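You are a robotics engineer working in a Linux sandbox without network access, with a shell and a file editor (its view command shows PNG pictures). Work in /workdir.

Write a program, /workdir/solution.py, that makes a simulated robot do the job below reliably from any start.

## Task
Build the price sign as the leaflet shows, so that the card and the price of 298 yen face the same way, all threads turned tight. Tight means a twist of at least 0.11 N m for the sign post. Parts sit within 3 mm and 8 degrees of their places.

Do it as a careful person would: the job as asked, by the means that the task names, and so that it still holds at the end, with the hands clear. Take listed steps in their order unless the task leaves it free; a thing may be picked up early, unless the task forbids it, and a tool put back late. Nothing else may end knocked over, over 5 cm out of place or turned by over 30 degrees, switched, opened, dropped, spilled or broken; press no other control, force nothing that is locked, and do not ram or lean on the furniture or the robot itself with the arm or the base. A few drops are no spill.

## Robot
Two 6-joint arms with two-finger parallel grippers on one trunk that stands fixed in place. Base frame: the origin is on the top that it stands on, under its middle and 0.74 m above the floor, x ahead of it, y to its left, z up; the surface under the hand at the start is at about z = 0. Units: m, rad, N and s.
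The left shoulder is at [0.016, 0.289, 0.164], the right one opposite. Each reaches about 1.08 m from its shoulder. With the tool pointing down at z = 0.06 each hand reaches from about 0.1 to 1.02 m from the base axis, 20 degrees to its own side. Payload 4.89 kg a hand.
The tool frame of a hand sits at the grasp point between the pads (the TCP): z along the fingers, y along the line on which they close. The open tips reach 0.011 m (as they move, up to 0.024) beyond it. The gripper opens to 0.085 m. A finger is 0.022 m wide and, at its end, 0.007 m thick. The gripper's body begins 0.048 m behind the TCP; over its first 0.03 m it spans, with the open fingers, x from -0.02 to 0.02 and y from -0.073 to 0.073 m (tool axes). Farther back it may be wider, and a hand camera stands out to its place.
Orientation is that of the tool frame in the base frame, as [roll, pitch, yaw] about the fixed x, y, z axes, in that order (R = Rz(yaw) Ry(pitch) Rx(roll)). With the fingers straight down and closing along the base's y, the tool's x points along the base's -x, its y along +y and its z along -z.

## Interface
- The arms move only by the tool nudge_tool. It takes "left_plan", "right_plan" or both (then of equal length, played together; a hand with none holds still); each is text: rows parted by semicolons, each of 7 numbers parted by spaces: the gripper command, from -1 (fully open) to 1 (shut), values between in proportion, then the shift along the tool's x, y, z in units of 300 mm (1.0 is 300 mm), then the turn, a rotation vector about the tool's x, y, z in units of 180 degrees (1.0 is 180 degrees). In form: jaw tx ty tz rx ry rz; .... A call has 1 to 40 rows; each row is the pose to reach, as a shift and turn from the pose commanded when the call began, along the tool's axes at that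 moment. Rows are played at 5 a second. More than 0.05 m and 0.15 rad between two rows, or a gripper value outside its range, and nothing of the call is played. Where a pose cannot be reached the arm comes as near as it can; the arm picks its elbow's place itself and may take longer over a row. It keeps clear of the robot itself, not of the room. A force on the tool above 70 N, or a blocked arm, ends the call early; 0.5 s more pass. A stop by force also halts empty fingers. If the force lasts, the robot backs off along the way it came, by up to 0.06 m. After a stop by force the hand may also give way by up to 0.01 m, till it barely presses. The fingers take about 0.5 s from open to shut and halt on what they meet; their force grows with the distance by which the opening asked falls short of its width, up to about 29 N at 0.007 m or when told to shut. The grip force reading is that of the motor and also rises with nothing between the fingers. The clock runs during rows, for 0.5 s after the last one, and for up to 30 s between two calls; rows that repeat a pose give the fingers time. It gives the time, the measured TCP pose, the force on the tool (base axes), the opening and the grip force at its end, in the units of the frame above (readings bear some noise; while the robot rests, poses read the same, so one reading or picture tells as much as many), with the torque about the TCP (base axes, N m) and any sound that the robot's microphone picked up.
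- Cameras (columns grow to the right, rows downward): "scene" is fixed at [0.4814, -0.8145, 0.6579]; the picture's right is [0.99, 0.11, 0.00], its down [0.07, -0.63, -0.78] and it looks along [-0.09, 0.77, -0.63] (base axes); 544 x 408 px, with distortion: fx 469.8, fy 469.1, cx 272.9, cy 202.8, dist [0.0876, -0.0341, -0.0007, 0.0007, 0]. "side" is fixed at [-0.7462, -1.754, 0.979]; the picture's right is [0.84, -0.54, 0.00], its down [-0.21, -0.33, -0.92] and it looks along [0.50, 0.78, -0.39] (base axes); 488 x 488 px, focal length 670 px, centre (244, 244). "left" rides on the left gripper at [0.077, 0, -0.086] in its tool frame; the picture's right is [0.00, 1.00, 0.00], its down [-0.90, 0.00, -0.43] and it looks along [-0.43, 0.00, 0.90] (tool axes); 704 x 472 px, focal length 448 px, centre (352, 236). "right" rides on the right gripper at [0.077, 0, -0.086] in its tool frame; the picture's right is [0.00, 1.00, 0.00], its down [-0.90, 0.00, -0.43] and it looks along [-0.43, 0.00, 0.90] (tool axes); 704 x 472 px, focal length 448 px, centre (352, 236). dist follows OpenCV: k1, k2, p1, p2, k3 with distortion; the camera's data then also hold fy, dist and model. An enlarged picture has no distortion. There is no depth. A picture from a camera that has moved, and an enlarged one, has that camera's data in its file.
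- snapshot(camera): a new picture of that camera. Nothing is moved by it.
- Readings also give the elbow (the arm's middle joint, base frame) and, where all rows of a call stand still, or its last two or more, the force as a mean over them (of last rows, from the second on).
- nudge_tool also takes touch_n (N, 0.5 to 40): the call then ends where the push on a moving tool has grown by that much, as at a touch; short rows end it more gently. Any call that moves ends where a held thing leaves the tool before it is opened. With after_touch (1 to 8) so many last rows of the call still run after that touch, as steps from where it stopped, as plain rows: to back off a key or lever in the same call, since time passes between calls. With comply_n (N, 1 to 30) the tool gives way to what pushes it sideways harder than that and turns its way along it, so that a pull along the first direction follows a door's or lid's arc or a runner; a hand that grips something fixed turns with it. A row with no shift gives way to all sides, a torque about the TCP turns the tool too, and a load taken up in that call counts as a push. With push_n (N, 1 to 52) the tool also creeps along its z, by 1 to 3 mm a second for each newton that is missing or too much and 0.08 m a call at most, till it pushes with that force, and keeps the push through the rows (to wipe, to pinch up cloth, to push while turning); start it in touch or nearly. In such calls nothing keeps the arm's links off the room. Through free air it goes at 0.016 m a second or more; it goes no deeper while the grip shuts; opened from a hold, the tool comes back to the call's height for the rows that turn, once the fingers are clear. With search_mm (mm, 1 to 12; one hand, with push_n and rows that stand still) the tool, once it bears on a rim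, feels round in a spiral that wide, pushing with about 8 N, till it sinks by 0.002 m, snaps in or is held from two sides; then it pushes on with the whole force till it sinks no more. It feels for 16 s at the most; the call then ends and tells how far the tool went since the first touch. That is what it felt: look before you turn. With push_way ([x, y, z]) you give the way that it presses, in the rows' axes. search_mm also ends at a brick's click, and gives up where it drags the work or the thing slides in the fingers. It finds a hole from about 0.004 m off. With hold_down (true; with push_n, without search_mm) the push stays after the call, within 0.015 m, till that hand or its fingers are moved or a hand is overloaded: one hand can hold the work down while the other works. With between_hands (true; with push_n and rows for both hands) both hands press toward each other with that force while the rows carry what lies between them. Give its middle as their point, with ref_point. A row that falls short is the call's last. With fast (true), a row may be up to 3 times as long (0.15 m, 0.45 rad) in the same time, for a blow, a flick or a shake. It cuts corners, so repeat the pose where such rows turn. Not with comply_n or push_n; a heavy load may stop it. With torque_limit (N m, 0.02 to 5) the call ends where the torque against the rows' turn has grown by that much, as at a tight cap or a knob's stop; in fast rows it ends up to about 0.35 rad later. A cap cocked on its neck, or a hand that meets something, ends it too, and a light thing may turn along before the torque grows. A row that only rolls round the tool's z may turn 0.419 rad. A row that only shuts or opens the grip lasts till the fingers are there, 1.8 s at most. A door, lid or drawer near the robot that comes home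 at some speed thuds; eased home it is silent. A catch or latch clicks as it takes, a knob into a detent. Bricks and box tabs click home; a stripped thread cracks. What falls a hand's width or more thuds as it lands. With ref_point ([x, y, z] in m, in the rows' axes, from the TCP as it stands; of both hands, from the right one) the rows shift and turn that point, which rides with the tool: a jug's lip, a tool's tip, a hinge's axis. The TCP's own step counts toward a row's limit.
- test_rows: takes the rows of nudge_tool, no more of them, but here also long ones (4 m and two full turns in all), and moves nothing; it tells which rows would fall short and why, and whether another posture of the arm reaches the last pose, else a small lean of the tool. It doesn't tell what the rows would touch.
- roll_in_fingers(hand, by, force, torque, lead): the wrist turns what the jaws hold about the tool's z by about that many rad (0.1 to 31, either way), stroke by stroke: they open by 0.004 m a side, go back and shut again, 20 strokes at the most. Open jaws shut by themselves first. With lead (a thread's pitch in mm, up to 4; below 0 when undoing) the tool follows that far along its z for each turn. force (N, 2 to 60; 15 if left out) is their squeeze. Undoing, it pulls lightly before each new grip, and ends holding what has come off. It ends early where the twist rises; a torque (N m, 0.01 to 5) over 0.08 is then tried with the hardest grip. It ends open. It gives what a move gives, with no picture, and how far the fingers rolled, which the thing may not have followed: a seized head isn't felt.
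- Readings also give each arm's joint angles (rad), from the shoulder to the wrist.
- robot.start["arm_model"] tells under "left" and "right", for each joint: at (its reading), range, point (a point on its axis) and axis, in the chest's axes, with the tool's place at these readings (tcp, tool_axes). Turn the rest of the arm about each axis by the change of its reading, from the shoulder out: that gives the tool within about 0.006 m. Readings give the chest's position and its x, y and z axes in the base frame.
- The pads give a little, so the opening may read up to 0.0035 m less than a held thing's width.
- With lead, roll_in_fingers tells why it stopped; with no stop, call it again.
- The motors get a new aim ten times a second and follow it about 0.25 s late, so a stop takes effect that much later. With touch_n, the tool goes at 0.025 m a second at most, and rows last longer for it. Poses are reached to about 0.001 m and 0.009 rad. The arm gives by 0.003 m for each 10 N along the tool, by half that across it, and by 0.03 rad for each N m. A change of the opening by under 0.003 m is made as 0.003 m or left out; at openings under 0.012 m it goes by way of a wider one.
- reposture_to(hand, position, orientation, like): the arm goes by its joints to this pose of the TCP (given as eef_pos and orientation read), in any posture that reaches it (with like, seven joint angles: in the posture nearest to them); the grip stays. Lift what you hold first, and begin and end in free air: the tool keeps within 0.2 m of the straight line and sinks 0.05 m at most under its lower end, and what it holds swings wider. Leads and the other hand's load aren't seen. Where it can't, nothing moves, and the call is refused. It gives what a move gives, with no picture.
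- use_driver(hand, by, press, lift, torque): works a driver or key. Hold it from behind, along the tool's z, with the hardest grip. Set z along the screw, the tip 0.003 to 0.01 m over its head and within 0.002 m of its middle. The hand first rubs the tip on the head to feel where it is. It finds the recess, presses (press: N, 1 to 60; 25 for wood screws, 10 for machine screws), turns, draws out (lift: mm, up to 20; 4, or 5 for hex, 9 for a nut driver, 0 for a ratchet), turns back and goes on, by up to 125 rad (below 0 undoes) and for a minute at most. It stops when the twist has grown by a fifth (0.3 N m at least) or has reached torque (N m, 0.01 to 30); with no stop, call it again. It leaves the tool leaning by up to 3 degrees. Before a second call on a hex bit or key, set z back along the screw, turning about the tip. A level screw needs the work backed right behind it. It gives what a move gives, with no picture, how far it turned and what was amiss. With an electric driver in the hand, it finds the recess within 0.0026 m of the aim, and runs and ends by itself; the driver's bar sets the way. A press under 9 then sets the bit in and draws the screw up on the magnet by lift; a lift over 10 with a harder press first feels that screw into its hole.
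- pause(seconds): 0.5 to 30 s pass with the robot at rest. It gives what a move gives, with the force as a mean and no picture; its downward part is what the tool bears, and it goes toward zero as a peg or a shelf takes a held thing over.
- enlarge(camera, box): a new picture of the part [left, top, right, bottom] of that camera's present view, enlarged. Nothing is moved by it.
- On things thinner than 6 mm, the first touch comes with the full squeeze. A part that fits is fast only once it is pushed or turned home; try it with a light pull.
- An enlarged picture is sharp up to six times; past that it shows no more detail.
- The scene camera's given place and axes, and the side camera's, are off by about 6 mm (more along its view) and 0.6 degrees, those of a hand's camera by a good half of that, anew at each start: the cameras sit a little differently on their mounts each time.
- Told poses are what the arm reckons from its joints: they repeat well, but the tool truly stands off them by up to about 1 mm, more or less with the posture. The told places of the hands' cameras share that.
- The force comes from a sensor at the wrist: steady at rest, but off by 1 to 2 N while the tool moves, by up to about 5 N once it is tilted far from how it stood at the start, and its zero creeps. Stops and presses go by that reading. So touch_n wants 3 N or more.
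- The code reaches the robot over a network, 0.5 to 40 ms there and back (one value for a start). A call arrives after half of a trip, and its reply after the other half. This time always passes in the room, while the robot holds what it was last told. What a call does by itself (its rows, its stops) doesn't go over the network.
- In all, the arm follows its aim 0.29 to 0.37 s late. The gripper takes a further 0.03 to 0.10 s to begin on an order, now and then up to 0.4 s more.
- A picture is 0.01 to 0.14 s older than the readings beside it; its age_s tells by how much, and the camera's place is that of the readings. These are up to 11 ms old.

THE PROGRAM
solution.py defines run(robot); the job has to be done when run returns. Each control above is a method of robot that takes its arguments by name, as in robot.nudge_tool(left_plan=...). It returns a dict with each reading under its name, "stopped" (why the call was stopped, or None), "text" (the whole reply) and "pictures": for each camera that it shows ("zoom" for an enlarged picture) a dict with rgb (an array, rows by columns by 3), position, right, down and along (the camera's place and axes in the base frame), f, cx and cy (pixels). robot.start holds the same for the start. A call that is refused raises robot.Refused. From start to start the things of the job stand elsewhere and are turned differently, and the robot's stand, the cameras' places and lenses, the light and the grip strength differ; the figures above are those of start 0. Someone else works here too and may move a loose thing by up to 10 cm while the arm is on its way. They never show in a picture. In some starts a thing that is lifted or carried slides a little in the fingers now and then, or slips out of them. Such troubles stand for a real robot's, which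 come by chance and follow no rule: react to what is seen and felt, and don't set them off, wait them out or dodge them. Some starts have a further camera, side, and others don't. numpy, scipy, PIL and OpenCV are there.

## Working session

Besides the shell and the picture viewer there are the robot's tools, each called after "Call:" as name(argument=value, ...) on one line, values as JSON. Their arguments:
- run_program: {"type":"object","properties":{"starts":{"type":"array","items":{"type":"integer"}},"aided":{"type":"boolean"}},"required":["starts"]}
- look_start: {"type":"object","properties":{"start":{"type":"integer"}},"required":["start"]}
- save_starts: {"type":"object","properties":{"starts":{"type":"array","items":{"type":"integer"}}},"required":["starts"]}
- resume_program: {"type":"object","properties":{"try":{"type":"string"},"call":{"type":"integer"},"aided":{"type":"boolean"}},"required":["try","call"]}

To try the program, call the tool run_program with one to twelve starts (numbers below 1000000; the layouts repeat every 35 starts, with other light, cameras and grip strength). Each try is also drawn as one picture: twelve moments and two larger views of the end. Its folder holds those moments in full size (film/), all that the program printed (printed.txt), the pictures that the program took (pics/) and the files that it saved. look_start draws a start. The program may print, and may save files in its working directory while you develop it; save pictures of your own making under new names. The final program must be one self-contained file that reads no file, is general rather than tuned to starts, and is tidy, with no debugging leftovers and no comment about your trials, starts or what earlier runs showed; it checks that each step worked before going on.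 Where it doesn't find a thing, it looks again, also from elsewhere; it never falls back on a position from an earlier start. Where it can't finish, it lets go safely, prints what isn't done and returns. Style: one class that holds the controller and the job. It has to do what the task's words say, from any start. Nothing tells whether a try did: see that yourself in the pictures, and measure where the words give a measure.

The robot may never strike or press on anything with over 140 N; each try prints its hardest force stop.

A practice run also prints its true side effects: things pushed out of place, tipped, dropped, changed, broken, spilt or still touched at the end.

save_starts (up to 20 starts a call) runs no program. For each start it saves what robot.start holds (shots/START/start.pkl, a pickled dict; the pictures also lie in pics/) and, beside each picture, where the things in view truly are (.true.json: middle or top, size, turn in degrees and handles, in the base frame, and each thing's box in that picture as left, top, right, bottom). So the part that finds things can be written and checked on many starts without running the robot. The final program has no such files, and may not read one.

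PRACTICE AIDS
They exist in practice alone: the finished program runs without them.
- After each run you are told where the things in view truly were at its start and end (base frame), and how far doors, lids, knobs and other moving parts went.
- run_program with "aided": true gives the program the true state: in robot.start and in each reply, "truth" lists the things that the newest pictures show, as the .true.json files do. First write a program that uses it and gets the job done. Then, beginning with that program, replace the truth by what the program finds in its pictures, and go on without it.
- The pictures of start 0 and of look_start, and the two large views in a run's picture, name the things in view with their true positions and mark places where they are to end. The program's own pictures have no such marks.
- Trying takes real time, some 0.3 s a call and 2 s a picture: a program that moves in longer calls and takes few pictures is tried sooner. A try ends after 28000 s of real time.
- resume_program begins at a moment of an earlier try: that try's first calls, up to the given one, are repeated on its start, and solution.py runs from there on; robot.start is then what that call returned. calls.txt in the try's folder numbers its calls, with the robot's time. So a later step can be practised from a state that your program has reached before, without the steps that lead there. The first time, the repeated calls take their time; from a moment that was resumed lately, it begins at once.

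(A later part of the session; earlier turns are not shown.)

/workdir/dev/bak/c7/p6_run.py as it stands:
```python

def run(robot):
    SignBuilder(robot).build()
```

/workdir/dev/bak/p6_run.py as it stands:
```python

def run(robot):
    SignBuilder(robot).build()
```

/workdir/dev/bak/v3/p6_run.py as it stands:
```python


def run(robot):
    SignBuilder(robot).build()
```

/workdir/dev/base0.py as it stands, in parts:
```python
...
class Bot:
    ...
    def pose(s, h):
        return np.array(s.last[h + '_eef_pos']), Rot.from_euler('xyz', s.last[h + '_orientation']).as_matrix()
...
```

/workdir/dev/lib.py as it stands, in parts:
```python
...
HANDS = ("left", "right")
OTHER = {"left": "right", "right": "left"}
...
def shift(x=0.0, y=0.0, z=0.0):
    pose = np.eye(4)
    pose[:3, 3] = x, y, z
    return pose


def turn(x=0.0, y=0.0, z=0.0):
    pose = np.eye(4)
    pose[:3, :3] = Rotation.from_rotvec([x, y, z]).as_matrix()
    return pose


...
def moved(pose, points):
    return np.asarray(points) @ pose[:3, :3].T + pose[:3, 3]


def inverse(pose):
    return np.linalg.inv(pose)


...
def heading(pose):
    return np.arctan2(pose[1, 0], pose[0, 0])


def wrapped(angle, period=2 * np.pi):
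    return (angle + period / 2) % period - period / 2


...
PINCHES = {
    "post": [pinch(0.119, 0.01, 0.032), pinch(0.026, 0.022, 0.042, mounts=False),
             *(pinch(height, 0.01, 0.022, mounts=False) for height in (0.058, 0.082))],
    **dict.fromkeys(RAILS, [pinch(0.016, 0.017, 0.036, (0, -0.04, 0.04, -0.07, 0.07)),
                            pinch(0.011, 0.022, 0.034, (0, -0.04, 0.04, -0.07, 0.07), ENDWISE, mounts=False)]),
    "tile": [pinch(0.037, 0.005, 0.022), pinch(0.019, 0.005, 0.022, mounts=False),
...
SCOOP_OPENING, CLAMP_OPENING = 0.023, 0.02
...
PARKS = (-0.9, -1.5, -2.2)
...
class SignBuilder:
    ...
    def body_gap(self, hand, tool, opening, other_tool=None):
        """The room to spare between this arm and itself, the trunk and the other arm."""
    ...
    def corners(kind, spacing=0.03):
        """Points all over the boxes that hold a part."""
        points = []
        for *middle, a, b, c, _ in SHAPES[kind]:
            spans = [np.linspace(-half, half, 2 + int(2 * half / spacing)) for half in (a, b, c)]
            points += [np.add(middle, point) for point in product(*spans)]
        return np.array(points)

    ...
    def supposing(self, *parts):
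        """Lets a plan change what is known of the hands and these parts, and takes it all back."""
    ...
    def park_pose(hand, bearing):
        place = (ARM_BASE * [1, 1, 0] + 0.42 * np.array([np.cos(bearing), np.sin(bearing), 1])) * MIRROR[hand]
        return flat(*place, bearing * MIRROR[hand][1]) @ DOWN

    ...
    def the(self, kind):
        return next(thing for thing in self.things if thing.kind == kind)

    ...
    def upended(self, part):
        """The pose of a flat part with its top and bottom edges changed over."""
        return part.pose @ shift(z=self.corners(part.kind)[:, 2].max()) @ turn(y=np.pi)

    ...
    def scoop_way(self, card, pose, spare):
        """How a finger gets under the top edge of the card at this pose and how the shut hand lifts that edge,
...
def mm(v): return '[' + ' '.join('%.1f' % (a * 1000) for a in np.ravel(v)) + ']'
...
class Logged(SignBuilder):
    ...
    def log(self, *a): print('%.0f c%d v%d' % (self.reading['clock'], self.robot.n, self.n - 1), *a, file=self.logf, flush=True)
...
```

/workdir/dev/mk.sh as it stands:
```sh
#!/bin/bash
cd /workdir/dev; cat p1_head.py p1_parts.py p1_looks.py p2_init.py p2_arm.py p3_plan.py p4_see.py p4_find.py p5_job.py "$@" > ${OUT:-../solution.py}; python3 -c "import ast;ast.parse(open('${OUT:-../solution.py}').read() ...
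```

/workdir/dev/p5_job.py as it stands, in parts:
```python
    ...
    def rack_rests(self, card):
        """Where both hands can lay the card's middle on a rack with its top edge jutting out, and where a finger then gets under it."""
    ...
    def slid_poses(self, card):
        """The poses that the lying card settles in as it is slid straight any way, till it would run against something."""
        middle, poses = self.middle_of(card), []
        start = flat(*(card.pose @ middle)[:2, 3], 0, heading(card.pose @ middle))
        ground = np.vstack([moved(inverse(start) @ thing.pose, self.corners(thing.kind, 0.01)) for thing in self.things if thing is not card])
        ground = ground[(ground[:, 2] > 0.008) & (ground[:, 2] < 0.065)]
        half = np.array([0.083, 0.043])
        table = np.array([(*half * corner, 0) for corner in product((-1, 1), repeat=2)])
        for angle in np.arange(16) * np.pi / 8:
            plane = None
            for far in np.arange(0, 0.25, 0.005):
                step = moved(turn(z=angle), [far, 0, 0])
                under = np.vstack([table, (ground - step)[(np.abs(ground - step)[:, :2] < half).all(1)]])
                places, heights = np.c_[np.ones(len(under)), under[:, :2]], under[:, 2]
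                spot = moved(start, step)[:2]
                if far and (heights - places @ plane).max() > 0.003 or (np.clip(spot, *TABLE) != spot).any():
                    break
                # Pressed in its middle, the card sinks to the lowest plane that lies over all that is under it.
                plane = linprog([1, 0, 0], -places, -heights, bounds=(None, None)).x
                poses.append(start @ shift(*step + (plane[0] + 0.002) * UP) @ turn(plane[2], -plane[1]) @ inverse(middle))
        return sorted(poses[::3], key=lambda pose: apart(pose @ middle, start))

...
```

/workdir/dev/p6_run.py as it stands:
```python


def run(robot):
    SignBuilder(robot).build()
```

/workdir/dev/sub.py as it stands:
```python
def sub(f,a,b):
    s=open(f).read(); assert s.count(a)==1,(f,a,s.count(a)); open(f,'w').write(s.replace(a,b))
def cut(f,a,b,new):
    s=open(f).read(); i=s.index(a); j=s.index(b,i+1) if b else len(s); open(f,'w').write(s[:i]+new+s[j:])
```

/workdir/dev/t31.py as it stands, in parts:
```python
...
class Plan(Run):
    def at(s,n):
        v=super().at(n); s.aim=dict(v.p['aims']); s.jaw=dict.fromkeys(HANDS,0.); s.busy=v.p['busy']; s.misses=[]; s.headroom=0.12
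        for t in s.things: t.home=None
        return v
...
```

```bash
cd /workdir/dev; ./mk.sh p6_run.py; for s in 449 358 364 370 444 453 354 363; do echo "== $s"; grep -h "TROUBLE\|SLIDE\|slid\|LAY\|SCOOP\|FAIL\|SOUGHT card" ../runs/059_start$s/log.txt | cut -d' ' -f1,4- | sed 's/the commanded pose.*//' | cut -c1-125; done; python3 tidy.py
```

```text
== 449
808 TROUBLE card: DROPPED row 12 from 0.23
908 SOUGHT card [0.39  0.133 0.   ] -> [0.354 0.168 0.019] up -0.13 on None true-est [-0.1 -0.5 0.8] tilt 83
939 SCOOP [0.354 0.168 0.019] [ 0.07  0.99 -0.13] read False
939 LAY turn -5
1001 SOUGHT card [0.431 0.23  0.023] -> [0.429 0.234 0.023] up -0.00 on None true-est [-0.6 0.3 0.4] tilt 90
== 358
808 TROUBLE card: DROPPED row 7 from 0.23
875 SOUGHT card [0.484 0.161 0.   ] -> [0.493 0.171 0.006] up 1.00 on card rack true-est [-0.6 -2.1 0.0] tilt 2
== 364
930 TROUBLE card: DROPPED row 6 from 0.22
965 SOUGHT card [0.357 0.307 0.   ] -> [0.362 0.304 0.03 ] up -0.32 on None true-est [0.0 -1.0 0.6] tilt 109
1000 SCOOP [0.362 0.304 0.03 ] [-0.   -0.95 -0.32] read True
1000 LAY turn 0
1074 SOUGHT card [0.33  0.305 0.023] -> [0.333 0.305 0.021] up 0.01 on None true-est [-0.7 -0.1 -0.8] tilt 90
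== 370
93 TROUBLE post: the left arm did not get there (stopped in row 12 (left hand): the held thing left the tool; 
718 TROUBLE tube: the left arm did not get there (stopped in row 9 (left hand): the held thing left the tool; 
937 TROUBLE card: DROPPED row 5 from 0.21
959 SOUGHT card [0.419 0.353 0.   ] -> [0.42  0.351 0.006] up 1.00 on card rack true-est [0.4 2.3 0.0] tilt 3
== 444
475   INSERT FAILED
562 TROUBLE tile 9: the tile 9 did not stay in its place
994 TROUBLE card: DROPPED row 6 from 0.23
1034 SOUGHT card [0.541 0.174 0.   ] -> [0.543 0.175 0.006] up 1.00 on card rack true-est [-0.1 1.2 0.0] tilt 3
== 453
965 TROUBLE card: DROPPED row 4 from 0.19
1007 SOUGHT card [0.495 0.234 0.   ] -> [0.494 0.236 0.005] up 1.00 on None true-est [-0.1 0.4 1.4] tilt 3
== 354
885 TROUBLE card: DROPPED row 4 from 0.19
906 SOUGHT card [0.43  0.414 0.   ] -> [0.431 0.414 0.006] up 1.00 on card rack true-est [0.6 1.2 0.1] tilt 2
== 363
825 TROUBLE card: DROPPED row 7 from 0.23
911 SOUGHT card [0.458 0.25  0.   ] -> [0.457 0.259 0.032] up -0.23 on None true-est [-0.1 -1.1 0.8] tilt 103
950 SCOOP [0.457 0.259 0.032] [-0.11 -0.97 -0.23] read True
950 LAY turn -8
1016 SOUGHT card [0.444 0.24  0.023] -> [0.441 0.244 0.022] up -0.01 on None true-est [-0.2 -0.4 0.5] tilt 90
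unused []
attrs never read set()
2142 lines; longest 142 over 140: 1 over 120: 95
[]
```

```bash
cd /workdir/dev; python3 - <<'E'
from sub import sub
sub('p5_job.py','''        ground = np.vstack([moved(inverse(start) @ thing.pose, self.corners(thing.kind, 0.01)) for thing in self.things if thing is not card])
''','''        others = [thing for thing in self.things if thing is not card]
        ground = np.vstack([moved(inverse(start) @ thing.pose, self.corners(thing.kind, 0.01)) for thing in others])
''')
E
grep -n "def only" -A4 x_log.py | cut -c1-200; cat > x_slidefirst.py <<'E'
class SlideFirst(Logged):
    first = 9; deny = False
    def scoop(self, card):
        self.deny = not getattr(self, 'gave_up', False); self.gave_up = False
        return super().scoop(card)
    def carry_plan(self, *a):
        deny, self.deny = self.deny, False
        return None if deny else super().carry_plan(*a)
    def choose_slide(self, card):
        self.gave_up = True; way = super().choose_slide(card); self.gave_up = False; return way
Logged = SlideFirst
E
./mk.sh x_log.py x_drop.py x_card.py x_slidefirst.py
```

```text
119:    def only(self, step):
120-        step.holder = self.sign
121-        while not step.is_done: self.attempt(step)
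122-    def put_down(self, h): self.log('  PUTDOWN'); super().put_down(h)
123-def run(robot):
```

Call:
run_program(starts=[449,364,444,453,354,446,448], aided=true)

```text
start 449: the program ran to its end; ended at 1077 s after 268 calls; force stops 0; side effects: none; picture: runs/060_start449/film.png
truly, at the start (base frame, m): spacer tube middle [0.145, -0.175, 0.026], turned -44.0 degrees; red end cap middle [0.198, -0.311, 0.013], turned -62.0 degrees; spacer tube middle [0.279, -0.266, 0.026], turned 6.0 degrees; red end cap middle [0.234, -0.378, 0.013], turned -24.0 degrees; black price rail middle [0.243, 0.103, 0.011], turned 89.0 degrees; red card rail middle [0.169, 0.033, 0.011], turned 93.0 degrees; yen tile middle [0.306, 0.41, 0.034], turned -89.0 degrees; eight tile middle [0.308, 0.31, 0.034], turned -89.0 degrees; two tile middle [0.309, 0.26, 0.034], turned -89.0 degrees; nine tile middle [0.31, 0.21, 0.034], turned -89.0 degrees; croquette card middle [0.427, 0.286, 0.051], turned -60.0 degrees; orange offer flag middle [0.395, -0.52, 0.033], turned -115.0 degrees; sign post middle [0.373, -0.206, 0.088], turned 104.0 degrees; sign post middle [0.392, -0.284, 0.088], turned 104.0 degrees; price sign leaflet middle [0.637, -0.187, 0.133], turned -83.0 degrees; peg block middle [0.382, -0.245, 0.012], turned -76.0 degrees
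truly, at the end (base frame, m): spacer tube middle [0.145, -0.175, 0.026], turned -44.0 degrees; red end cap middle [0.198, -0.311, 0.013], turned -62.0 degrees; spacer tube middle [0.279, -0.266, 0.026], turned 6.0 degrees; red end cap middle [0.234, -0.378, 0.013], turned -24.0 degrees; black price rail middle [0.243, 0.103, 0.011], turned 89.0 degrees; red card rail middle [0.169, 0.033, 0.011], turned 93.0 degrees; eight tile middle [0.308, 0.31, 0.034], turned -89.0 degrees; two tile middle [0.309, 0.26, 0.034], turned -89.0 degrees; nine tile middle [0.31, 0.21, 0.034], turned -89.0 degrees; croquette card middle [0.433, 0.295, 0.051], turned -59.0 degrees; orange offer flag middle [0.395, -0.52, 0.033], turned -115.0 degrees; sign post middle [0.373, -0.206, 0.088], turned 104.0 degrees; sign post middle [0.392, -0.284, 0.088], turned 104.0 degrees; tasting cup middle [0.344, -0.78, 0.025], turned 90.0 degrees; tasting cup middle [0.262, -0.78, 0.025], turned 90.0 degrees; tasting cup middle [0.426, -0.78, 0.025], turned 90.0 degrees

start 364: the program ran to its end; ended at 799 s after 218 calls; force stops 0; side effects: none; picture: runs/060_start364/film.png
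truly, at the start (base frame, m): spacer tube middle [0.265, -0.031, 0.026], turned -109.0 degrees; red end cap middle [0.364, -0.256, 0.013], turned -112.0 degrees; spacer tube middle [0.48, -0.011, 0.026], turned -16.0 degrees; red end cap middle [0.315, -0.497, 0.013], turned -90.0 degrees; black price rail middle [0.11, 0.218, 0.011], turned -124.0 degrees; red card rail middle [0.288, -0.343, 0.011], turned -86.0 degrees; yen tile middle [0.268, 0.344, 0.034], turned -88.0 degrees; eight tile middle [0.272, 0.244, 0.034], turned -88.0 degrees; two tile middle [0.273, 0.194, 0.034], turned -88.0 degrees; nine tile middle [0.275, 0.144, 0.034], turned -88.0 degrees; croquette card middle [0.357, 0.305, 0.051], turned -90.0 degrees; orange offer flag middle [0.412, -0.388, 0.033], turned 55.0 degrees; sign post middle [0.439, -0.218, 0.088], turned 104.0 degrees; sign post middle [0.458, -0.296, 0.088], turned 104.0 degrees; price sign leaflet middle [0.642, -0.189, 0.133], turned -90.0 degrees; peg block middle [0.449, -0.257, 0.012], turned -76.0 degrees
truly, at the end (base frame, m): spacer tube middle [0.265, -0.031, 0.026], turned -109.0 degrees; red end cap middle [0.364, -0.256, 0.013], turned -112.0 degrees; spacer tube middle [0.48, -0.011, 0.026], turned -16.0 degrees; red end cap middle [0.315, -0.497, 0.013], turned -90.0 degrees; black price rail middle [0.11, 0.218, 0.011], turned -124.0 degrees; red card rail middle [0.288, -0.343, 0.011], turned -86.0 degrees; yen tile middle [0.268, 0.344, 0.034], turned -88.0 degrees; eight tile middle [0.272, 0.244, 0.034], turned -88.0 degrees; two tile middle [0.273, 0.194, 0.034], turned -88.0 degrees; nine tile middle [0.275, 0.144, 0.034], turned -88.0 degrees; croquette card middle [0.359, 0.306, 0.051],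 turned -91.0 degrees; orange offer flag middle [0.412, -0.388, 0.033], turned 55.0 degrees; sign post middle [0.439, -0.218, 0.088], turned 104.0 degrees; sign post middle [0.458, -0.296, 0.088], turned 104.0 degrees; tasting cup middle [0.344, -0.78, 0.025], turned 90.0 degrees; tasting cup middle [0.262, -0.78, 0.025], turned 90.0 degrees

start 444: the program ran to its end; ended at 812 s after 226 calls; force stops 0; side effects: none; picture: runs/060_start444/film.png
truly, at the start (base frame, m): spacer tube middle [0.474, -0.126, 0.026], turned -158.0 degrees; red end cap middle [0.112, -0.09, 0.013], turned 104.0 degrees; spacer tube middle [0.395, -0.448, 0.026], turned 172.0 degrees; red end cap middle [0.347, -0.432, 0.013], turned 53.0 degrees; black price rail middle [0.22, 0.1, 0.011], turned -110.0 degrees; red card rail middle [0.116, -0.288, 0.011], turned -11.0 degrees; yen tile middle [0.325, 0.408, 0.034], turned -88.0 degrees; eight tile middle [0.329, 0.308, 0.034], turned -88.0 degrees; two tile middle [0.332, 0.258, 0.034], turned -88.0 degrees; nine tile middle [0.334, 0.208, 0.034], turned -88.0 degrees; croquette card middle [0.54, 0.175, 0.051], turned -99.0 degrees; orange offer flag middle [0.457, -0.076, 0.033], turned -169.0 degrees; sign post middle [0.431, -0.254, 0.088], turned 108.0 degrees; sign post middle [0.456, -0.33, 0.088], turned 108.0 degrees; card rack middle [0.541, 0.175, 0.01], turned -99.0 degrees; price sign leaflet middle [0.622, -0.226, 0.133], turned -88.0 degrees
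truly, at the end (base frame, m): spacer tube middle [0.474, -0.126, 0.026], turned -158.0 degrees; red end cap middle [0.112, -0.09, 0.013], turned 104.0 degrees; spacer tube middle [0.395, -0.448, 0.026], turned 172.0 degrees; red end cap middle [0.347, -0.432, 0.013], turned 53.0 degrees; black price rail middle [0.22, 0.1, 0.011], turned -110.0 degrees; red card rail middle [0.116, -0.288, 0.011], turned -11.0 degrees; yen tile middle [0.325, 0.408, 0.034], turned -88.0 degrees; eight tile middle [0.329, 0.308, 0.034], turned -88.0 degrees; two tile middle [0.332, 0.258, 0.034], turned -88.0 degrees; nine tile middle [0.334, 0.208, 0.034], turned -88.0 degrees; croquette card middle [0.552, 0.174, 0.051], turned -98.0 degrees; orange offer flag middle [0.457, -0.076, 0.033], turned -169.0 degrees; sign post middle [0.431, -0.254, 0.088], turned 108.0 degrees; sign post middle [0.456, -0.33, 0.088], turned 108.0 degrees; tasting cup middle [0.344, -0.78, 0.025], turned 90.0 degrees; tasting cup middle [0.262, -0.78, 0.025], turned 90.0 degrees

start 453: the program ran to its end; ended at 803 s after 234 calls; force stops 0; side effects: none; picture: runs/060_start453/film.png
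truly, at the start (base frame, m): spacer tube middle [0.253, 0.051, 0.026], turned -77.0 degrees; red end cap middle [0.397, -0.105, 0.013], turned -92.0 degrees; spacer tube middle [0.397, -0.373, 0.026], turned 122.0 degrees; red end cap middle [0.193, -0.378, 0.013], turned -149.0 degrees; black price rail middle [0.136, 0.037, 0.011], turned 73.0 degrees; red card rail middle [0.245, -0.152, 0.011], turned -105.0 degrees; yen tile middle [0.246, 0.422, 0.034], turned -97.0 degrees; eight tile middle [0.234, 0.323, 0.034], turned -97.0 degrees; two tile middle [0.228, 0.273, 0.034], turned -97.0 degrees; nine tile middle [0.222, 0.224, 0.034], turned -97.0 degrees; croquette card middle [0.494, 0.236, 0.051], turned -62.0 degrees; orange offer flag middle [0.226, -0.317, 0.033], turned -113.0 degrees; sign post middle [0.346, -0.19, 0.088], turned 94.0 degrees; sign post middle [0.352, -0.269, 0.088], turned 94.0 degrees; price sign leaflet middle [0.597, -0.14, 0.133], turned -92.0 degrees; card rack middle [0.495, 0.236, 0.01], turned -62.0 degrees
truly, at the end (base frame, m): spacer tube middle [0.253, 0.051, 0.026], turned -77.0 degrees; red end cap middle [0.397, -0.105, 0.013], turned -92.0 degrees; spacer tube middle [0.397, -0.373, 0.026], turned 122.0 degrees; red end cap middle [0.193, -0.378, 0.013], turned -149.0 degrees; black price rail middle [0.136, 0.037, 0.011], turned 73.0 degrees; red card rail middle [0.245, -0.152, 0.011], turned -105.0 degrees; yen tile middle [0.246, 0.422, 0.034], turned -97.0 degrees; eight tile middle [0.234, 0.323, 0.034], turned -97.0 degrees; two tile middle [0.228, 0.273, 0.034], turned -97.0 degrees; nine tile middle [0.222, 0.224, 0.034], turned -97.0 degrees; croquette card middle [0.491, 0.242, 0.051], turned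 -61.0 degrees; orange offer flag middle [0.226, -0.317, 0.033], turned -113.0 degrees; sign post middle [0.346, -0.19, 0.088], turned 94.0 degrees; sign post middle [0.352, -0.269, 0.088], turned 94.0 degrees; tasting cup middle [0.344, -0.73, 0.025], turned 90.0 degrees; tasting cup middle [0.262, -0.73, 0.025], turned 90.0 degrees

start 354: the program ran to its end; ended at 1144 s after 265 calls; force stops 0; side effects: none; picture: runs/060_start354/film.png
truly, at the start (base frame, m): spacer tube middle [0.15, -0.054, 0.026], turned -14.0 degrees; red end cap middle [0.304, -0.169, 0.013], turned -166.0 degrees; spacer tube middle [0.355, -0.321, 0.026], turned 109.0 degrees; red end cap middle [0.46, 0.009, 0.013], turned -157.0 degrees; black price rail middle [0.099, 0.203, 0.011], turned 32.0 degrees; red card rail middle [0.249, -0.024, 0.011], turned -92.0 degrees; yen tile middle [0.233, 0.542, 0.034], turned -75.0 degrees; eight tile middle [0.259, 0.445, 0.034], turned -75.0 degrees; two tile middle [0.273, 0.397, 0.034], turned -75.0 degrees; nine tile middle [0.286, 0.349, 0.034], turned -75.0 degrees; croquette card middle [0.431, 0.412, 0.051], turned -123.0 degrees; orange offer flag middle [0.327, -0.112, 0.033], turned -37.0 degrees; sign post middle [0.442, -0.126, 0.088], turned 92.0 degrees; sign post middle [0.444, -0.206, 0.088], turned 92.0 degrees; price sign leaflet middle [0.62, -0.037, 0.133], turned -98.0 degrees; card rack middle [0.432, 0.412, 0.01], turned -123.0 degrees
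truly, at the end (base frame, m): spacer tube middle [0.15, -0.054, 0.026], turned -14.0 degrees; red end cap middle [0.304, -0.169, 0.013], turned -166.0 degrees; spacer tube middle [0.355, -0.321, 0.026], turned 109.0 degrees; red end cap middle [0.46, 0.009, 0.013], turned -157.0 degrees; black price rail middle [0.099, 0.203, 0.011], turned 32.0 degrees; red card rail middle [0.249, -0.024, 0.011], turned -92.0 degrees; yen tile middle [0.233, 0.542, 0.034], turned -75.0 degrees; eight tile middle [0.259, 0.445, 0.034], turned -75.0 degrees; two tile middle [0.273, 0.397, 0.034], turned -75.0 degrees; nine tile middle [0.286, 0.349, 0.034], turned -75.0 degrees; croquette card middle [0.317, 0.204, 0.014], turned -98.0 degrees; orange offer flag middle [0.327, -0.112, 0.033], turned -37.0 degrees; sign post middle [0.442, -0.126, 0.088], turned 92.0 degrees; sign post middle [0.444, -0.206, 0.088], turned 92.0 degrees; tasting cup middle [0.344, -0.68, 0.025], turned 90.0 degrees; clay teapot middle [0.193, -0.807, 0.032], turned 0.0 degrees

start 446: the program ran to its end; ended at 688 s after 191 calls; force stops 0; side effects: none; picture: runs/060_start446/film.png
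truly, at the start (base frame, m): spacer tube middle [0.342, -0.105, 0.026], turned -179.0 degrees; red end cap middle [0.198, -0.188, 0.013], turned 33.0 degrees; spacer tube middle [0.341, -0.332, 0.026], turned -125.0 degrees; red end cap middle [0.223, -0.404, 0.013], turned -107.0 degrees; black price rail middle [0.163, 0.251, 0.011], turned 115.0 degrees; red card rail middle [0.194, -0.004, 0.011], turned -50.0 degrees; yen tile middle [0.285, 0.464, 0.034], turned -92.0 degrees; eight tile middle [0.282, 0.364, 0.034], turned -92.0 degrees; two tile middle [0.281, 0.314, 0.034], turned -92.0 degrees; nine tile middle [0.279, 0.264, 0.034], turned -92.0 degrees; croquette card middle [0.482, 0.279, 0.051], turned -99.0 degrees; orange offer flag middle [0.273, -0.219, 0.033], turned -55.0 degrees; sign post middle [0.414, -0.143, 0.088], turned 89.0 degrees; sign post middle [0.413, -0.223, 0.088], turned 89.0 degrees; price sign leaflet middle [0.623, -0.106, 0.133], turned -81.0 degrees; peg block middle [0.414, -0.183, 0.012], turned -91.0 degrees
truly, at the end (base frame, m): spacer tube middle [0.342, -0.105, 0.026], turned -179.0 degrees; red end cap middle [0.198, -0.188, 0.013], turned 33.0 degrees; spacer tube middle [0.341, -0.332, 0.026], turned -125.0 degrees; red end cap middle [0.223, -0.404, 0.013], turned -107.0 degrees; black price rail middle [0.163, 0.251, 0.011], turned 115.0 degrees; red card rail middle [0.194, -0.004, 0.011], turned -50.0 degrees; yen tile middle [0.285, 0.464, 0.034], turned -92.0 degrees; eight tile middle [0.282, 0.364, 0.034], turned -92.0 degrees; nine tile middle [0.279, 0.264, 0.034], turned -92.0 degrees; croquette card middle [0.489, 0.284, 0.051], turned -91.0 degrees; orange offer flag middle [0.273, -0.219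, 0.033], turned -55.0 degrees; sign post middle [0.414, -0.143, 0.088], turned 89.0 degrees; sign post middle [0.413, -0.223, 0.088], turned 89.0 degrees; tasting cup middle [0.344, -0.73, 0.025], turned 90.0 degrees; tasting cup middle [0.262, -0.73, 0.025], turned 90.0 degrees; tasting cup middle [0.426, -0.73, 0.025], turned 90.0 degrees

start 448: the program ran to its end; ended at 1277 s after 252 calls; force stops 0; side effects: none; picture: runs/060_start448/film.png
truly, at the start (base frame, m): spacer tube middle [0.403, -0.272, 0.026], turned 100.0 degrees; red end cap middle [0.282, -0.216, 0.013], turned -89.0 degrees; spacer tube middle [0.47, -0.067, 0.026], turned -119.0 degrees; red end cap middle [0.131, -0.278, 0.013], turned 35.0 degrees; black price rail middle [0.233, 0.063, 0.011], turned -85.0 degrees; red card rail middle [0.141, -0.077, 0.011], turned -82.0 degrees; yen tile middle [0.305, 0.436, 0.034], turned -89.0 degrees; eight tile middle [0.307, 0.336, 0.034], turned -89.0 degrees; two tile middle [0.308, 0.286, 0.034], turned -89.0 degrees; nine tile middle [0.31, 0.236, 0.034], turned -89.0 degrees; croquette card middle [0.496, 0.256, 0.051], turned -125.0 degrees; orange offer flag middle [0.215, -0.181, 0.033], turned 1.0 degrees; sign post middle [0.475, -0.193, 0.088], turned 103.0 degrees; sign post middle [0.493, -0.271, 0.088], turned 103.0 degrees; price sign leaflet middle [0.654, -0.251, 0.133], turned -93.0 degrees; peg block middle [0.484, -0.232, 0.012], turned -77.0 degrees
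truly, at the end (base frame, m): spacer tube middle [0.403, -0.272, 0.026], turned 100.0 degrees; red end cap middle [0.282, -0.216, 0.013], turned -89.0 degrees; spacer tube middle [0.47, -0.067, 0.026], turned -119.0 degrees; red end cap middle [0.131, -0.278, 0.013], turned 35.0 degrees; black price rail middle [0.233, 0.063, 0.011], turned -85.0 degrees; red card rail middle [0.141, -0.077, 0.011], turned -82.0 degrees; yen tile middle [0.305, 0.436, 0.034], turned -89.0 degrees; eight tile middle [0.307, 0.336, 0.034], turned -89.0 degrees; two tile middle [0.308, 0.286, 0.034], turned -89.0 degrees; nine tile middle [0.31, 0.236, 0.034], turned -89.0 degrees; croquette card middle [0.605, 0.402, 0.056], turned 58.0 degrees; orange offer flag middle [0.215, -0.181, 0.033], turned 1.0 degrees; sign post middle [0.475, -0.193, 0.088], turned 103.0 degrees; sign post middle [0.493, -0.271, 0.088], turned 103.0 degrees; tasting cup middle [0.344, -0.78, 0.025], turned 90.0 degrees; tasting cup middle [0.262, -0.78, 0.025], turned 90.0 degrees
```

```bash
cd /workdir/dev; ./mk.sh p6_run.py; for s in 449 364 444 453 354 446 448; do echo "== $s"; grep -h "TROUBLE\|SLIDE\|slid\|LAY\|RECOV\|FAIL" ../runs/060_start$s/log.txt | cut -d' ' -f1,4- | sed 's/the commanded pose.*//; s/RECOVERED.*/OK/; s/TROUBLE card: //; s/true-est //; s/ from 0\...//; s/  */ /g' | cut -c1-85 | tr '\n' ';'; echo; done
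```

```text
== 449
94 OK;98 DROPPED row 12;311 OK;315 DROPPED row 10;418 SLIDE left [12.1 8.8] tilt -1.00 8s;443 slid [0.8 0.5 -0.6] tilt 98;514 LAY turn -17;558 the right arm did not get there (out of reach);639 SLIDE left [-6.3 64.7] tilt -1.00 9s;678 slid [0.6 0.2 -0.8] tilt 87;758 the left arm did not get there (stopped in row 5 (left hand): the held thing left;851 SLIDE left [39.6 -5.3] tilt -1.00 8s;876 slid [0.3 0.3 -2.2] tilt 86;1035 OK;
== 364
91 OK;95 DROPPED row 9;180 OK;184 DROPPED row 11;257 SLIDE left [-15.0 0.6] tilt -1.00 5s;281 slid [1.0 0.0 1.4] tilt 90;352 LAY turn 2;474 LAY turn 1;589 LAY turn 4;755 OK;
== 444
92 OK;96 DROPPED row 11;203 SLIDE left [-14.9 -1.4] tilt -1.00 5s;227 slid [-0.8 0.3 0.7] tilt 75;377 OK;381 DROPPED row 9;452 SLIDE left [14.6 3.3] tilt -1.00 9s;477 slid [0.2 -0.3 0.2] tilt 84;550 LAY turn 1;772 OK;
== 453
91 OK;96 DROPPED row 10;162 SLIDE left [-28.4 20.5] tilt -1.00 7s;189 slid [-5.6 -0.5 0.2] tilt 105;254 LAY turn 3;421 OK;425 DROPPED row 10;476 SLIDE left [-19.8 -2.8] tilt -1.00 6s;505 slid [1.1 0.0 -1.3] tilt 105;574 LAY turn -12;758 OK;
== 354
98 OK;103 DROPPED row 11;204 SLIDE left [11.7 -9.4] tilt -1.00 7s;228 slid [-0.2 0.1 -1.4] tilt 95;273 LAY turn 0;399 LAY turn 10;529 LAY turn 12;653 LAY turn 10;777 no finger gets under the card;877 SLIDE left [-0.2 -15.0] tilt -1.00 6s;907 slid [-11.4 -0.3 -2.8] tilt 95;967 LAY turn 8;1132 OK;1137 DROPPED row 13;1137 TROUBLE gave up the card could not be mounted;
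== 446
92 OK;97 DROPPED row 11;176 SLIDE left [-29.5 18.8] tilt -1.00 5s;200 slid [-2.8 0.0 0.7] tilt 76;262 the fingers met something on their way under the card;400 OK;404 DROPPED row 9;469 SLIDE left [34.5 5.8] tilt -1.00 6s;493 slid [0.6 -0.0 -0.3] tilt 90;650 OK;
== 448
100 OK;105 DROPPED row 11;174 SLIDE left [19.8 3.0] tilt -1.00 5s;196 slid [-0.7 -0.0 -0.7] tilt 76;250 LAY turn -5;291 the left arm did not get there (out of reach);394 the fingers met something on their way under the card;456 SLIDE left [13.2 15.1] tilt -1.00 6s;479 slid [-5.4 0.1 1.1] tilt 91;548 LAY turn 0;587 the left arm did not get there (out of reach);800 OK;804 DROPPED row 9;979 no hand gets at the card;1268 the card is nowhere to be seen;1268 TROUBLE gave up the card could not be mounted;
```

```bash
cd /workdir/dev; OUT=lib.py ./mk.sh x_log.py; for s in 364 354; do grep -h "SOUGHT card\|laid" ../runs/060_start$s/log.txt | cut -d' ' -f1,3- | sed 's/  */ /g; s/on None true-est//' | cut -c1-110 | sed -n '3,11p'; echo; done; grep -h -B3 "TROUBLE.*out of reach" ../runs/060_start44[89]/log.txt | cut -c1-170; cat > t74.py <<'E'
from t31 import *
import sys,re
for run in ('060_start364','060_start354'):
    L=[l.split() for l in open('../runs/%s/log.txt'%run)]
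    r=Plan(run)
    for i,l in enumerate(L):
        if l[3]!='LAY': continue
        n=int(l[2][1:]); r.at(n+1); c=r.the('card'); goal=c.pose.copy()
        nxt=next((m for m in L[i+1:] if m[3]=='read'),None)
        if not nxt: continue
        r.at(int(nxt[2][1:])); c=r.the('card'); c.pinch=PINCHES['card'][0]
        best=lambda P,sp:max([round((w.rating),4) for p in P if (w:=r.scoop_way(c,p,sp))],default=None)
        P=[c.pose,r.upended(c)]
        print(run,n,'goal',best([goal,goal@shift(z=.09)@turn(y=np.pi)],0.018),'real',best(P,0.011),best(P,-1),mm(moved(c.pose,[0,0,.045])-moved(goal,[0,0,.045])),'%.1f'%np.degrees(wrapped(heading(c.pose)-heading(goal),np.pi)),c.pose[2,:3].round(2))
E
timeout 300 python3 t74.py
```

```text
327 v33 SOUGHT card [0.351 0.023 0.012] -> [0.351 0.023 0.013] up 0.00  [0.8 1.0 0.6] tilt 90
402 v34 laid [0.376 0.256 0.023]
446 v37 SOUGHT card [0.331 0.256 0.023] -> [0.354 0.075 0.026] up -0.25  [-0.3 0.3 -0.2] tilt 105
513 v38 laid [0.377 0.255 0.023]
561 v41 SOUGHT card [0.332 0.255 0.023] -> [0.373 0.132 0.023] up -0.21  [0.4 0.6 -0.2] tilt 101
629 v42 laid [0.375 0.256 0.023]
652 v44 SOUGHT card [0.33 0.256 0.023] -> [0.331 0.262 0.022] up 0.01  [-0.7 0.0 -0.5] tilt 90

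319 v30 laid [0.42 0.36 0.023]
374 v33 SOUGHT card [0.377 0.372 0.023] -> [0.4 0.336 0.027] up -0.24  [-0.1 0.8 0.8] tilt 104
439 v34 laid [0.419 0.36 0.023]
501 v37 SOUGHT card [0.376 0.372 0.023] -> [0.482 0.276 0.002] up 0.24  [-0.5 -0.4 -0.2] tilt 103
570 v38 laid [0.419 0.36 0.023]
626 v41 SOUGHT card [0.375 0.372 0.023] -> [0.479 0.259 0.002] up 0.24  [0.2 -0.4 -0.3] tilt 104
694 v42 laid [0.419 0.36 0.023]
751 v45 SOUGHT card [0.376 0.372 0.023] -> [0.477 0.244 0.002] up 0.24  [-0.2 0.6 -0.3] tilt 103
840 v50 SOUGHT card [0.397 0.279 0.023] -> [0.477 0.244 0.002] up 0.24  [-0.5 0.6 -0.1] tilt 103

287 c73 v28   text None
287 c73 v28   true card [0.417 0.124 0.02 ] 91
291 c76 v28   FOLLOW [502.8 258.5 50.1] z [-0.02 -0.05 -1.  ] at [501.4 257.0 49.2] ['scoop', 'lay_on_rack', 'lay_on_rack', 'go'] TEXT clock: 290.9 left_eef_pos: [0.5014,
291 c76 v28 TROUBLE card: the left arm did not get there (out of reach)
--
582 c130 v43   text None
582 c130 v43   true card [0.484 0.204 0.024] 90
587 c133 v43   FOLLOW [515.5 302.7 46.0] z [ 0.01  0.02 -1.  ] at [514.0 301.5 45.1] ['scoop', 'lay_on_rack', 'lay_on_rack', 'go'] TEXT clock: 586.6 left_eef_pos: [0.514,
587 c133 v43 TROUBLE card: the left arm did not get there (out of reach)
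--
549 c140 v47   text None
549 c140 v47   true card [0.442 0.128 0.018] 90
558 c146 v47   FOLLOW [446.8 160.7 48.9] z [ 0.01  0.02 -1.  ] at [446.3 160.8 46.9] ['scoop', 'lay_on_rack', 'lay_on_rack', 'go'] TEXT clock: 557.6 left_eef_pos: [0.5033
558 c146 v47 TROUBLE card: the right arm did not get there (out of reach)
060_start364 34 goal -0.0024 real None None [20.8 -182.1 -8.7] -1.5 [ 0.01 -0.97 -0.25]
060_start364 38 goal -0.0024 real None None [40.8 -125.2 -9.4] -3.8 [-0.03 -0.98 -0.21]
060_start364 42 goal -0.0024 real -0.0029 -0.0029 [0.3 5.7 -1.0] 0.2 [-0.   -1.    0.01]
060_start354 30 goal -0.0024 real None None [19.3 -42.5 -7.1] -10.3 [-0.02 -0.97 -0.24]
060_start354 34 goal -0.0024 real None None [23.6 -64.3 -10.4] -11.7 [ 0.   -0.97  0.24]
060_start354 38 goal -0.0024 real None None [20.8 -82.1 -10.4] -10.0 [ 0.   -0.97  0.24]
060_start354 42 goal -0.0024 real None None [17.9 -98.6 -10.4] -7.7 [ 0.   -0.97  0.24]
060_start354 56 goal -0.0024 real -0.0024 -0.0024 [0.7 6.3 -0.4] 0.4 [ 0.   -1.    0.01]
```

```bash
cd /workdir/dev; for s in 364 354; do grep -h "  before\|  after\|  text\|true card" ../runs/060_start$s/log.txt | cut -d' ' -f1,4- | sed 's/  */ /g; s/\.0//g' | cut -c1-190 | head -12; echo; done; cat > t75.py <<'E'
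from t31 import *
import glob
for f in sorted(glob.glob('../runs/060*/log.txt')+glob.glob('../runs/059*/log.txt')):
    run=f.split('/')[2]; L=[l.split() for l in open(f)]
    if not any(l[3]=='LAY' for l in L if len(l)>3): continue
    r=Plan(run)
    for i,l in enumerate(L):
        if len(l)<4 or l[3]!='LAY': continue
        n=int(l[2][1:]); r.at(n); c=r.the('card'); c.pinch=PINCHES['card'][0]
        txt=next(m for m in L[i:] if m[3]=='text'); sc=next((m for m in L[i::-1] if m[3]=='SCOOP'))
        r.at(n+1); g=r.the('card').pose; r.at(n); c=r.the('card'); c.pinch=PINCHES['card'][0]
        best=None
        for flip in (np.eye(4),shift(z=.09)@turn(y=np.pi),turn(z=np.pi),shift(z=.09)@turn(x=np.pi)):
            with r.supposing(c):
                c.pose=c.pose@flip; c.is_read=True
                if abs(np.degrees(wrapped(heading(g)-heading(c.pose)))-float(l[5]))>3 or g[2,1]*c.pose[2,1]<0: continue
                best=r.carry_plan(c,*r.rack_rests(c))
        if not best: print(run,n,'?'); continue
        P,T=best
        paired=[min(r.body_gap(h,p@T[h],CLAMP_OPENING,p@T[OTHER[h]]) for h in HANDS) for p in P]
        alone=[min(r.body_gap(h,p@T[h],CLAMP_OPENING,r.park_pose(OTHER[h],PARKS[-1])) for h in HANDS) for p in P]
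        print(run[1:3],run[-3:],n,'paired',mm([paired[0],min(paired),paired[-1]]),'alone',mm([min(alone)]),'h%.2f'%max(p[2,3] for p in P),'cam',[int(np.sign((P[0]@T[h])[0,0])) for h in HANDS],' '.join(txt[4:])[:50])
E
timeout 500 python3 t75.py
```

```text
382 before l [399 121.9 35.4] F[-0, 1, -0] o20.3 r [392.8 -81 35] F[1, -1, 0] o19.6
391 after l [376.2 305.5 45.5] F[-1, 17, 0] o20.3 r [378.4 205.7 44.7] F[1, -17, -0] o19.6
391 text None
391 true card [0.397 074 014] 105
493 before l [405 174.5 32.4] F[-1, 1, -0] o20.3 r [399.6 -26.6 37.1] F[1, -0, -0] o20
502 after l [378.1 304.7 45.1] F[-1, 17, 3] o20.3 r [377 204.8 47.3] F[1, -18, 5] o20.3
502 text None
502 true card [0.411 0.134 014] 104
610 before l [428.8 230 35.6] F[-1, 1, -1] o20.3 r [414.6 27.3 31.1] F[0, -0, 1] o20.3
618 after l [376.2 350.9 44.4] F[-1, 20, 3] o20.3 r [374.9 160.3 42.5] F[1, -20, 5] o20.3
618 text None
618 true card [0.376 0.256 023] 90

300 before l [477 291.8 27.7] F[-0, 0, 0] o20 r [421.4 97.9 33.8] F[0, 0, 1] o20
308 after l [437.1 416.9 48.1] F[1, 4, 10] o20.4 r [404.1 304.2 48.2] F[-1, -5, 7] o20
308 text None
308 true card [0.443 0.323 022] 90
421 before l [487.5 405.4 40.8] F[-1, -1, 0] o20 r [401.2 223.8 38.3] F[0, 1, 0] o19.6
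429 after l [426.2 409.3 47.5] F[14, 16, -1] o20 r [411.5 312.3 49.3] F[-14, -16, 4] o19.6
429 text None
429 true card [0.44 0.296 015] 101
550 before l [494.5 384.1 31.5] F[-1, -1, -0] o20 r [401 203.1 38] F[1, -1, 0] o19.6
558 after l [425.5 410.7 44.9] F[13, 17, -0] o20 r [412.6 312.7 48.3] F[-14, -17, 5] o19.6
558 text None
558 true card [0.44 0.278 013] 104

59 363 85 paired [8.0 8.0 8.0] alone [95.4] h0.06 cam [-1, 1] None
59 364 81 paired [-25.9 -25.9 -25.9] alone [58.4] h0.06 cam [1, 1] None
59 449 81 paired [8.0 8.0 8.0] alone [85.2] h0.06 cam [-1, 1] None
60 354 30 paired [8.0 8.0 8.0] alone [105.2] h0.06 cam [1, -1] None
60 354 34 paired [8.0 8.0 8.0] alone [105.3] h0.06 cam [1, -1] None
60 354 38 paired [8.0 8.0 8.0] alone [105.3] h0.06 cam [1, -1] None
60 354 42 paired [8.0 8.0 8.0] alone [105.3] h0.06 cam [1, -1] None
60 354 56 paired [8.0 8.0 8.0] alone [105.4] h0.06 cam [1, -1] None
60 364 34 paired [8.0 8.0 8.0] alone [64.3] h0.06 cam [1, -1] None
60 364 38 paired [8.0 8.0 8.0] alone [65.2] h0.06 cam [1, -1] None
60 364 42 paired [8.0 8.0 8.0] alone [64.4] h0.06 cam [1, -1] None
60 444 47 paired [8.0 8.0 8.0] alone [93.9] h0.06 cam [1, -1] None
60 448 28 paired [8.0 8.0 8.0] alone [99.6] h0.06 cam [1, -1] None
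60 448 43 paired [8.0 8.0 8.0] alone [99.5] h0.06 cam [1, -1] None
60 449 47 paired [8.0 8.0 8.0] alone [103.1] h0.06 cam [1, -1] None
60 453 28 paired [8.0 8.0 8.0] alone [10.0] h0.06 cam [-1, 1] None
60 453 49 paired [8.0 8.0 8.0] alone [17.9] h0.06 cam [-1, 1] None
```

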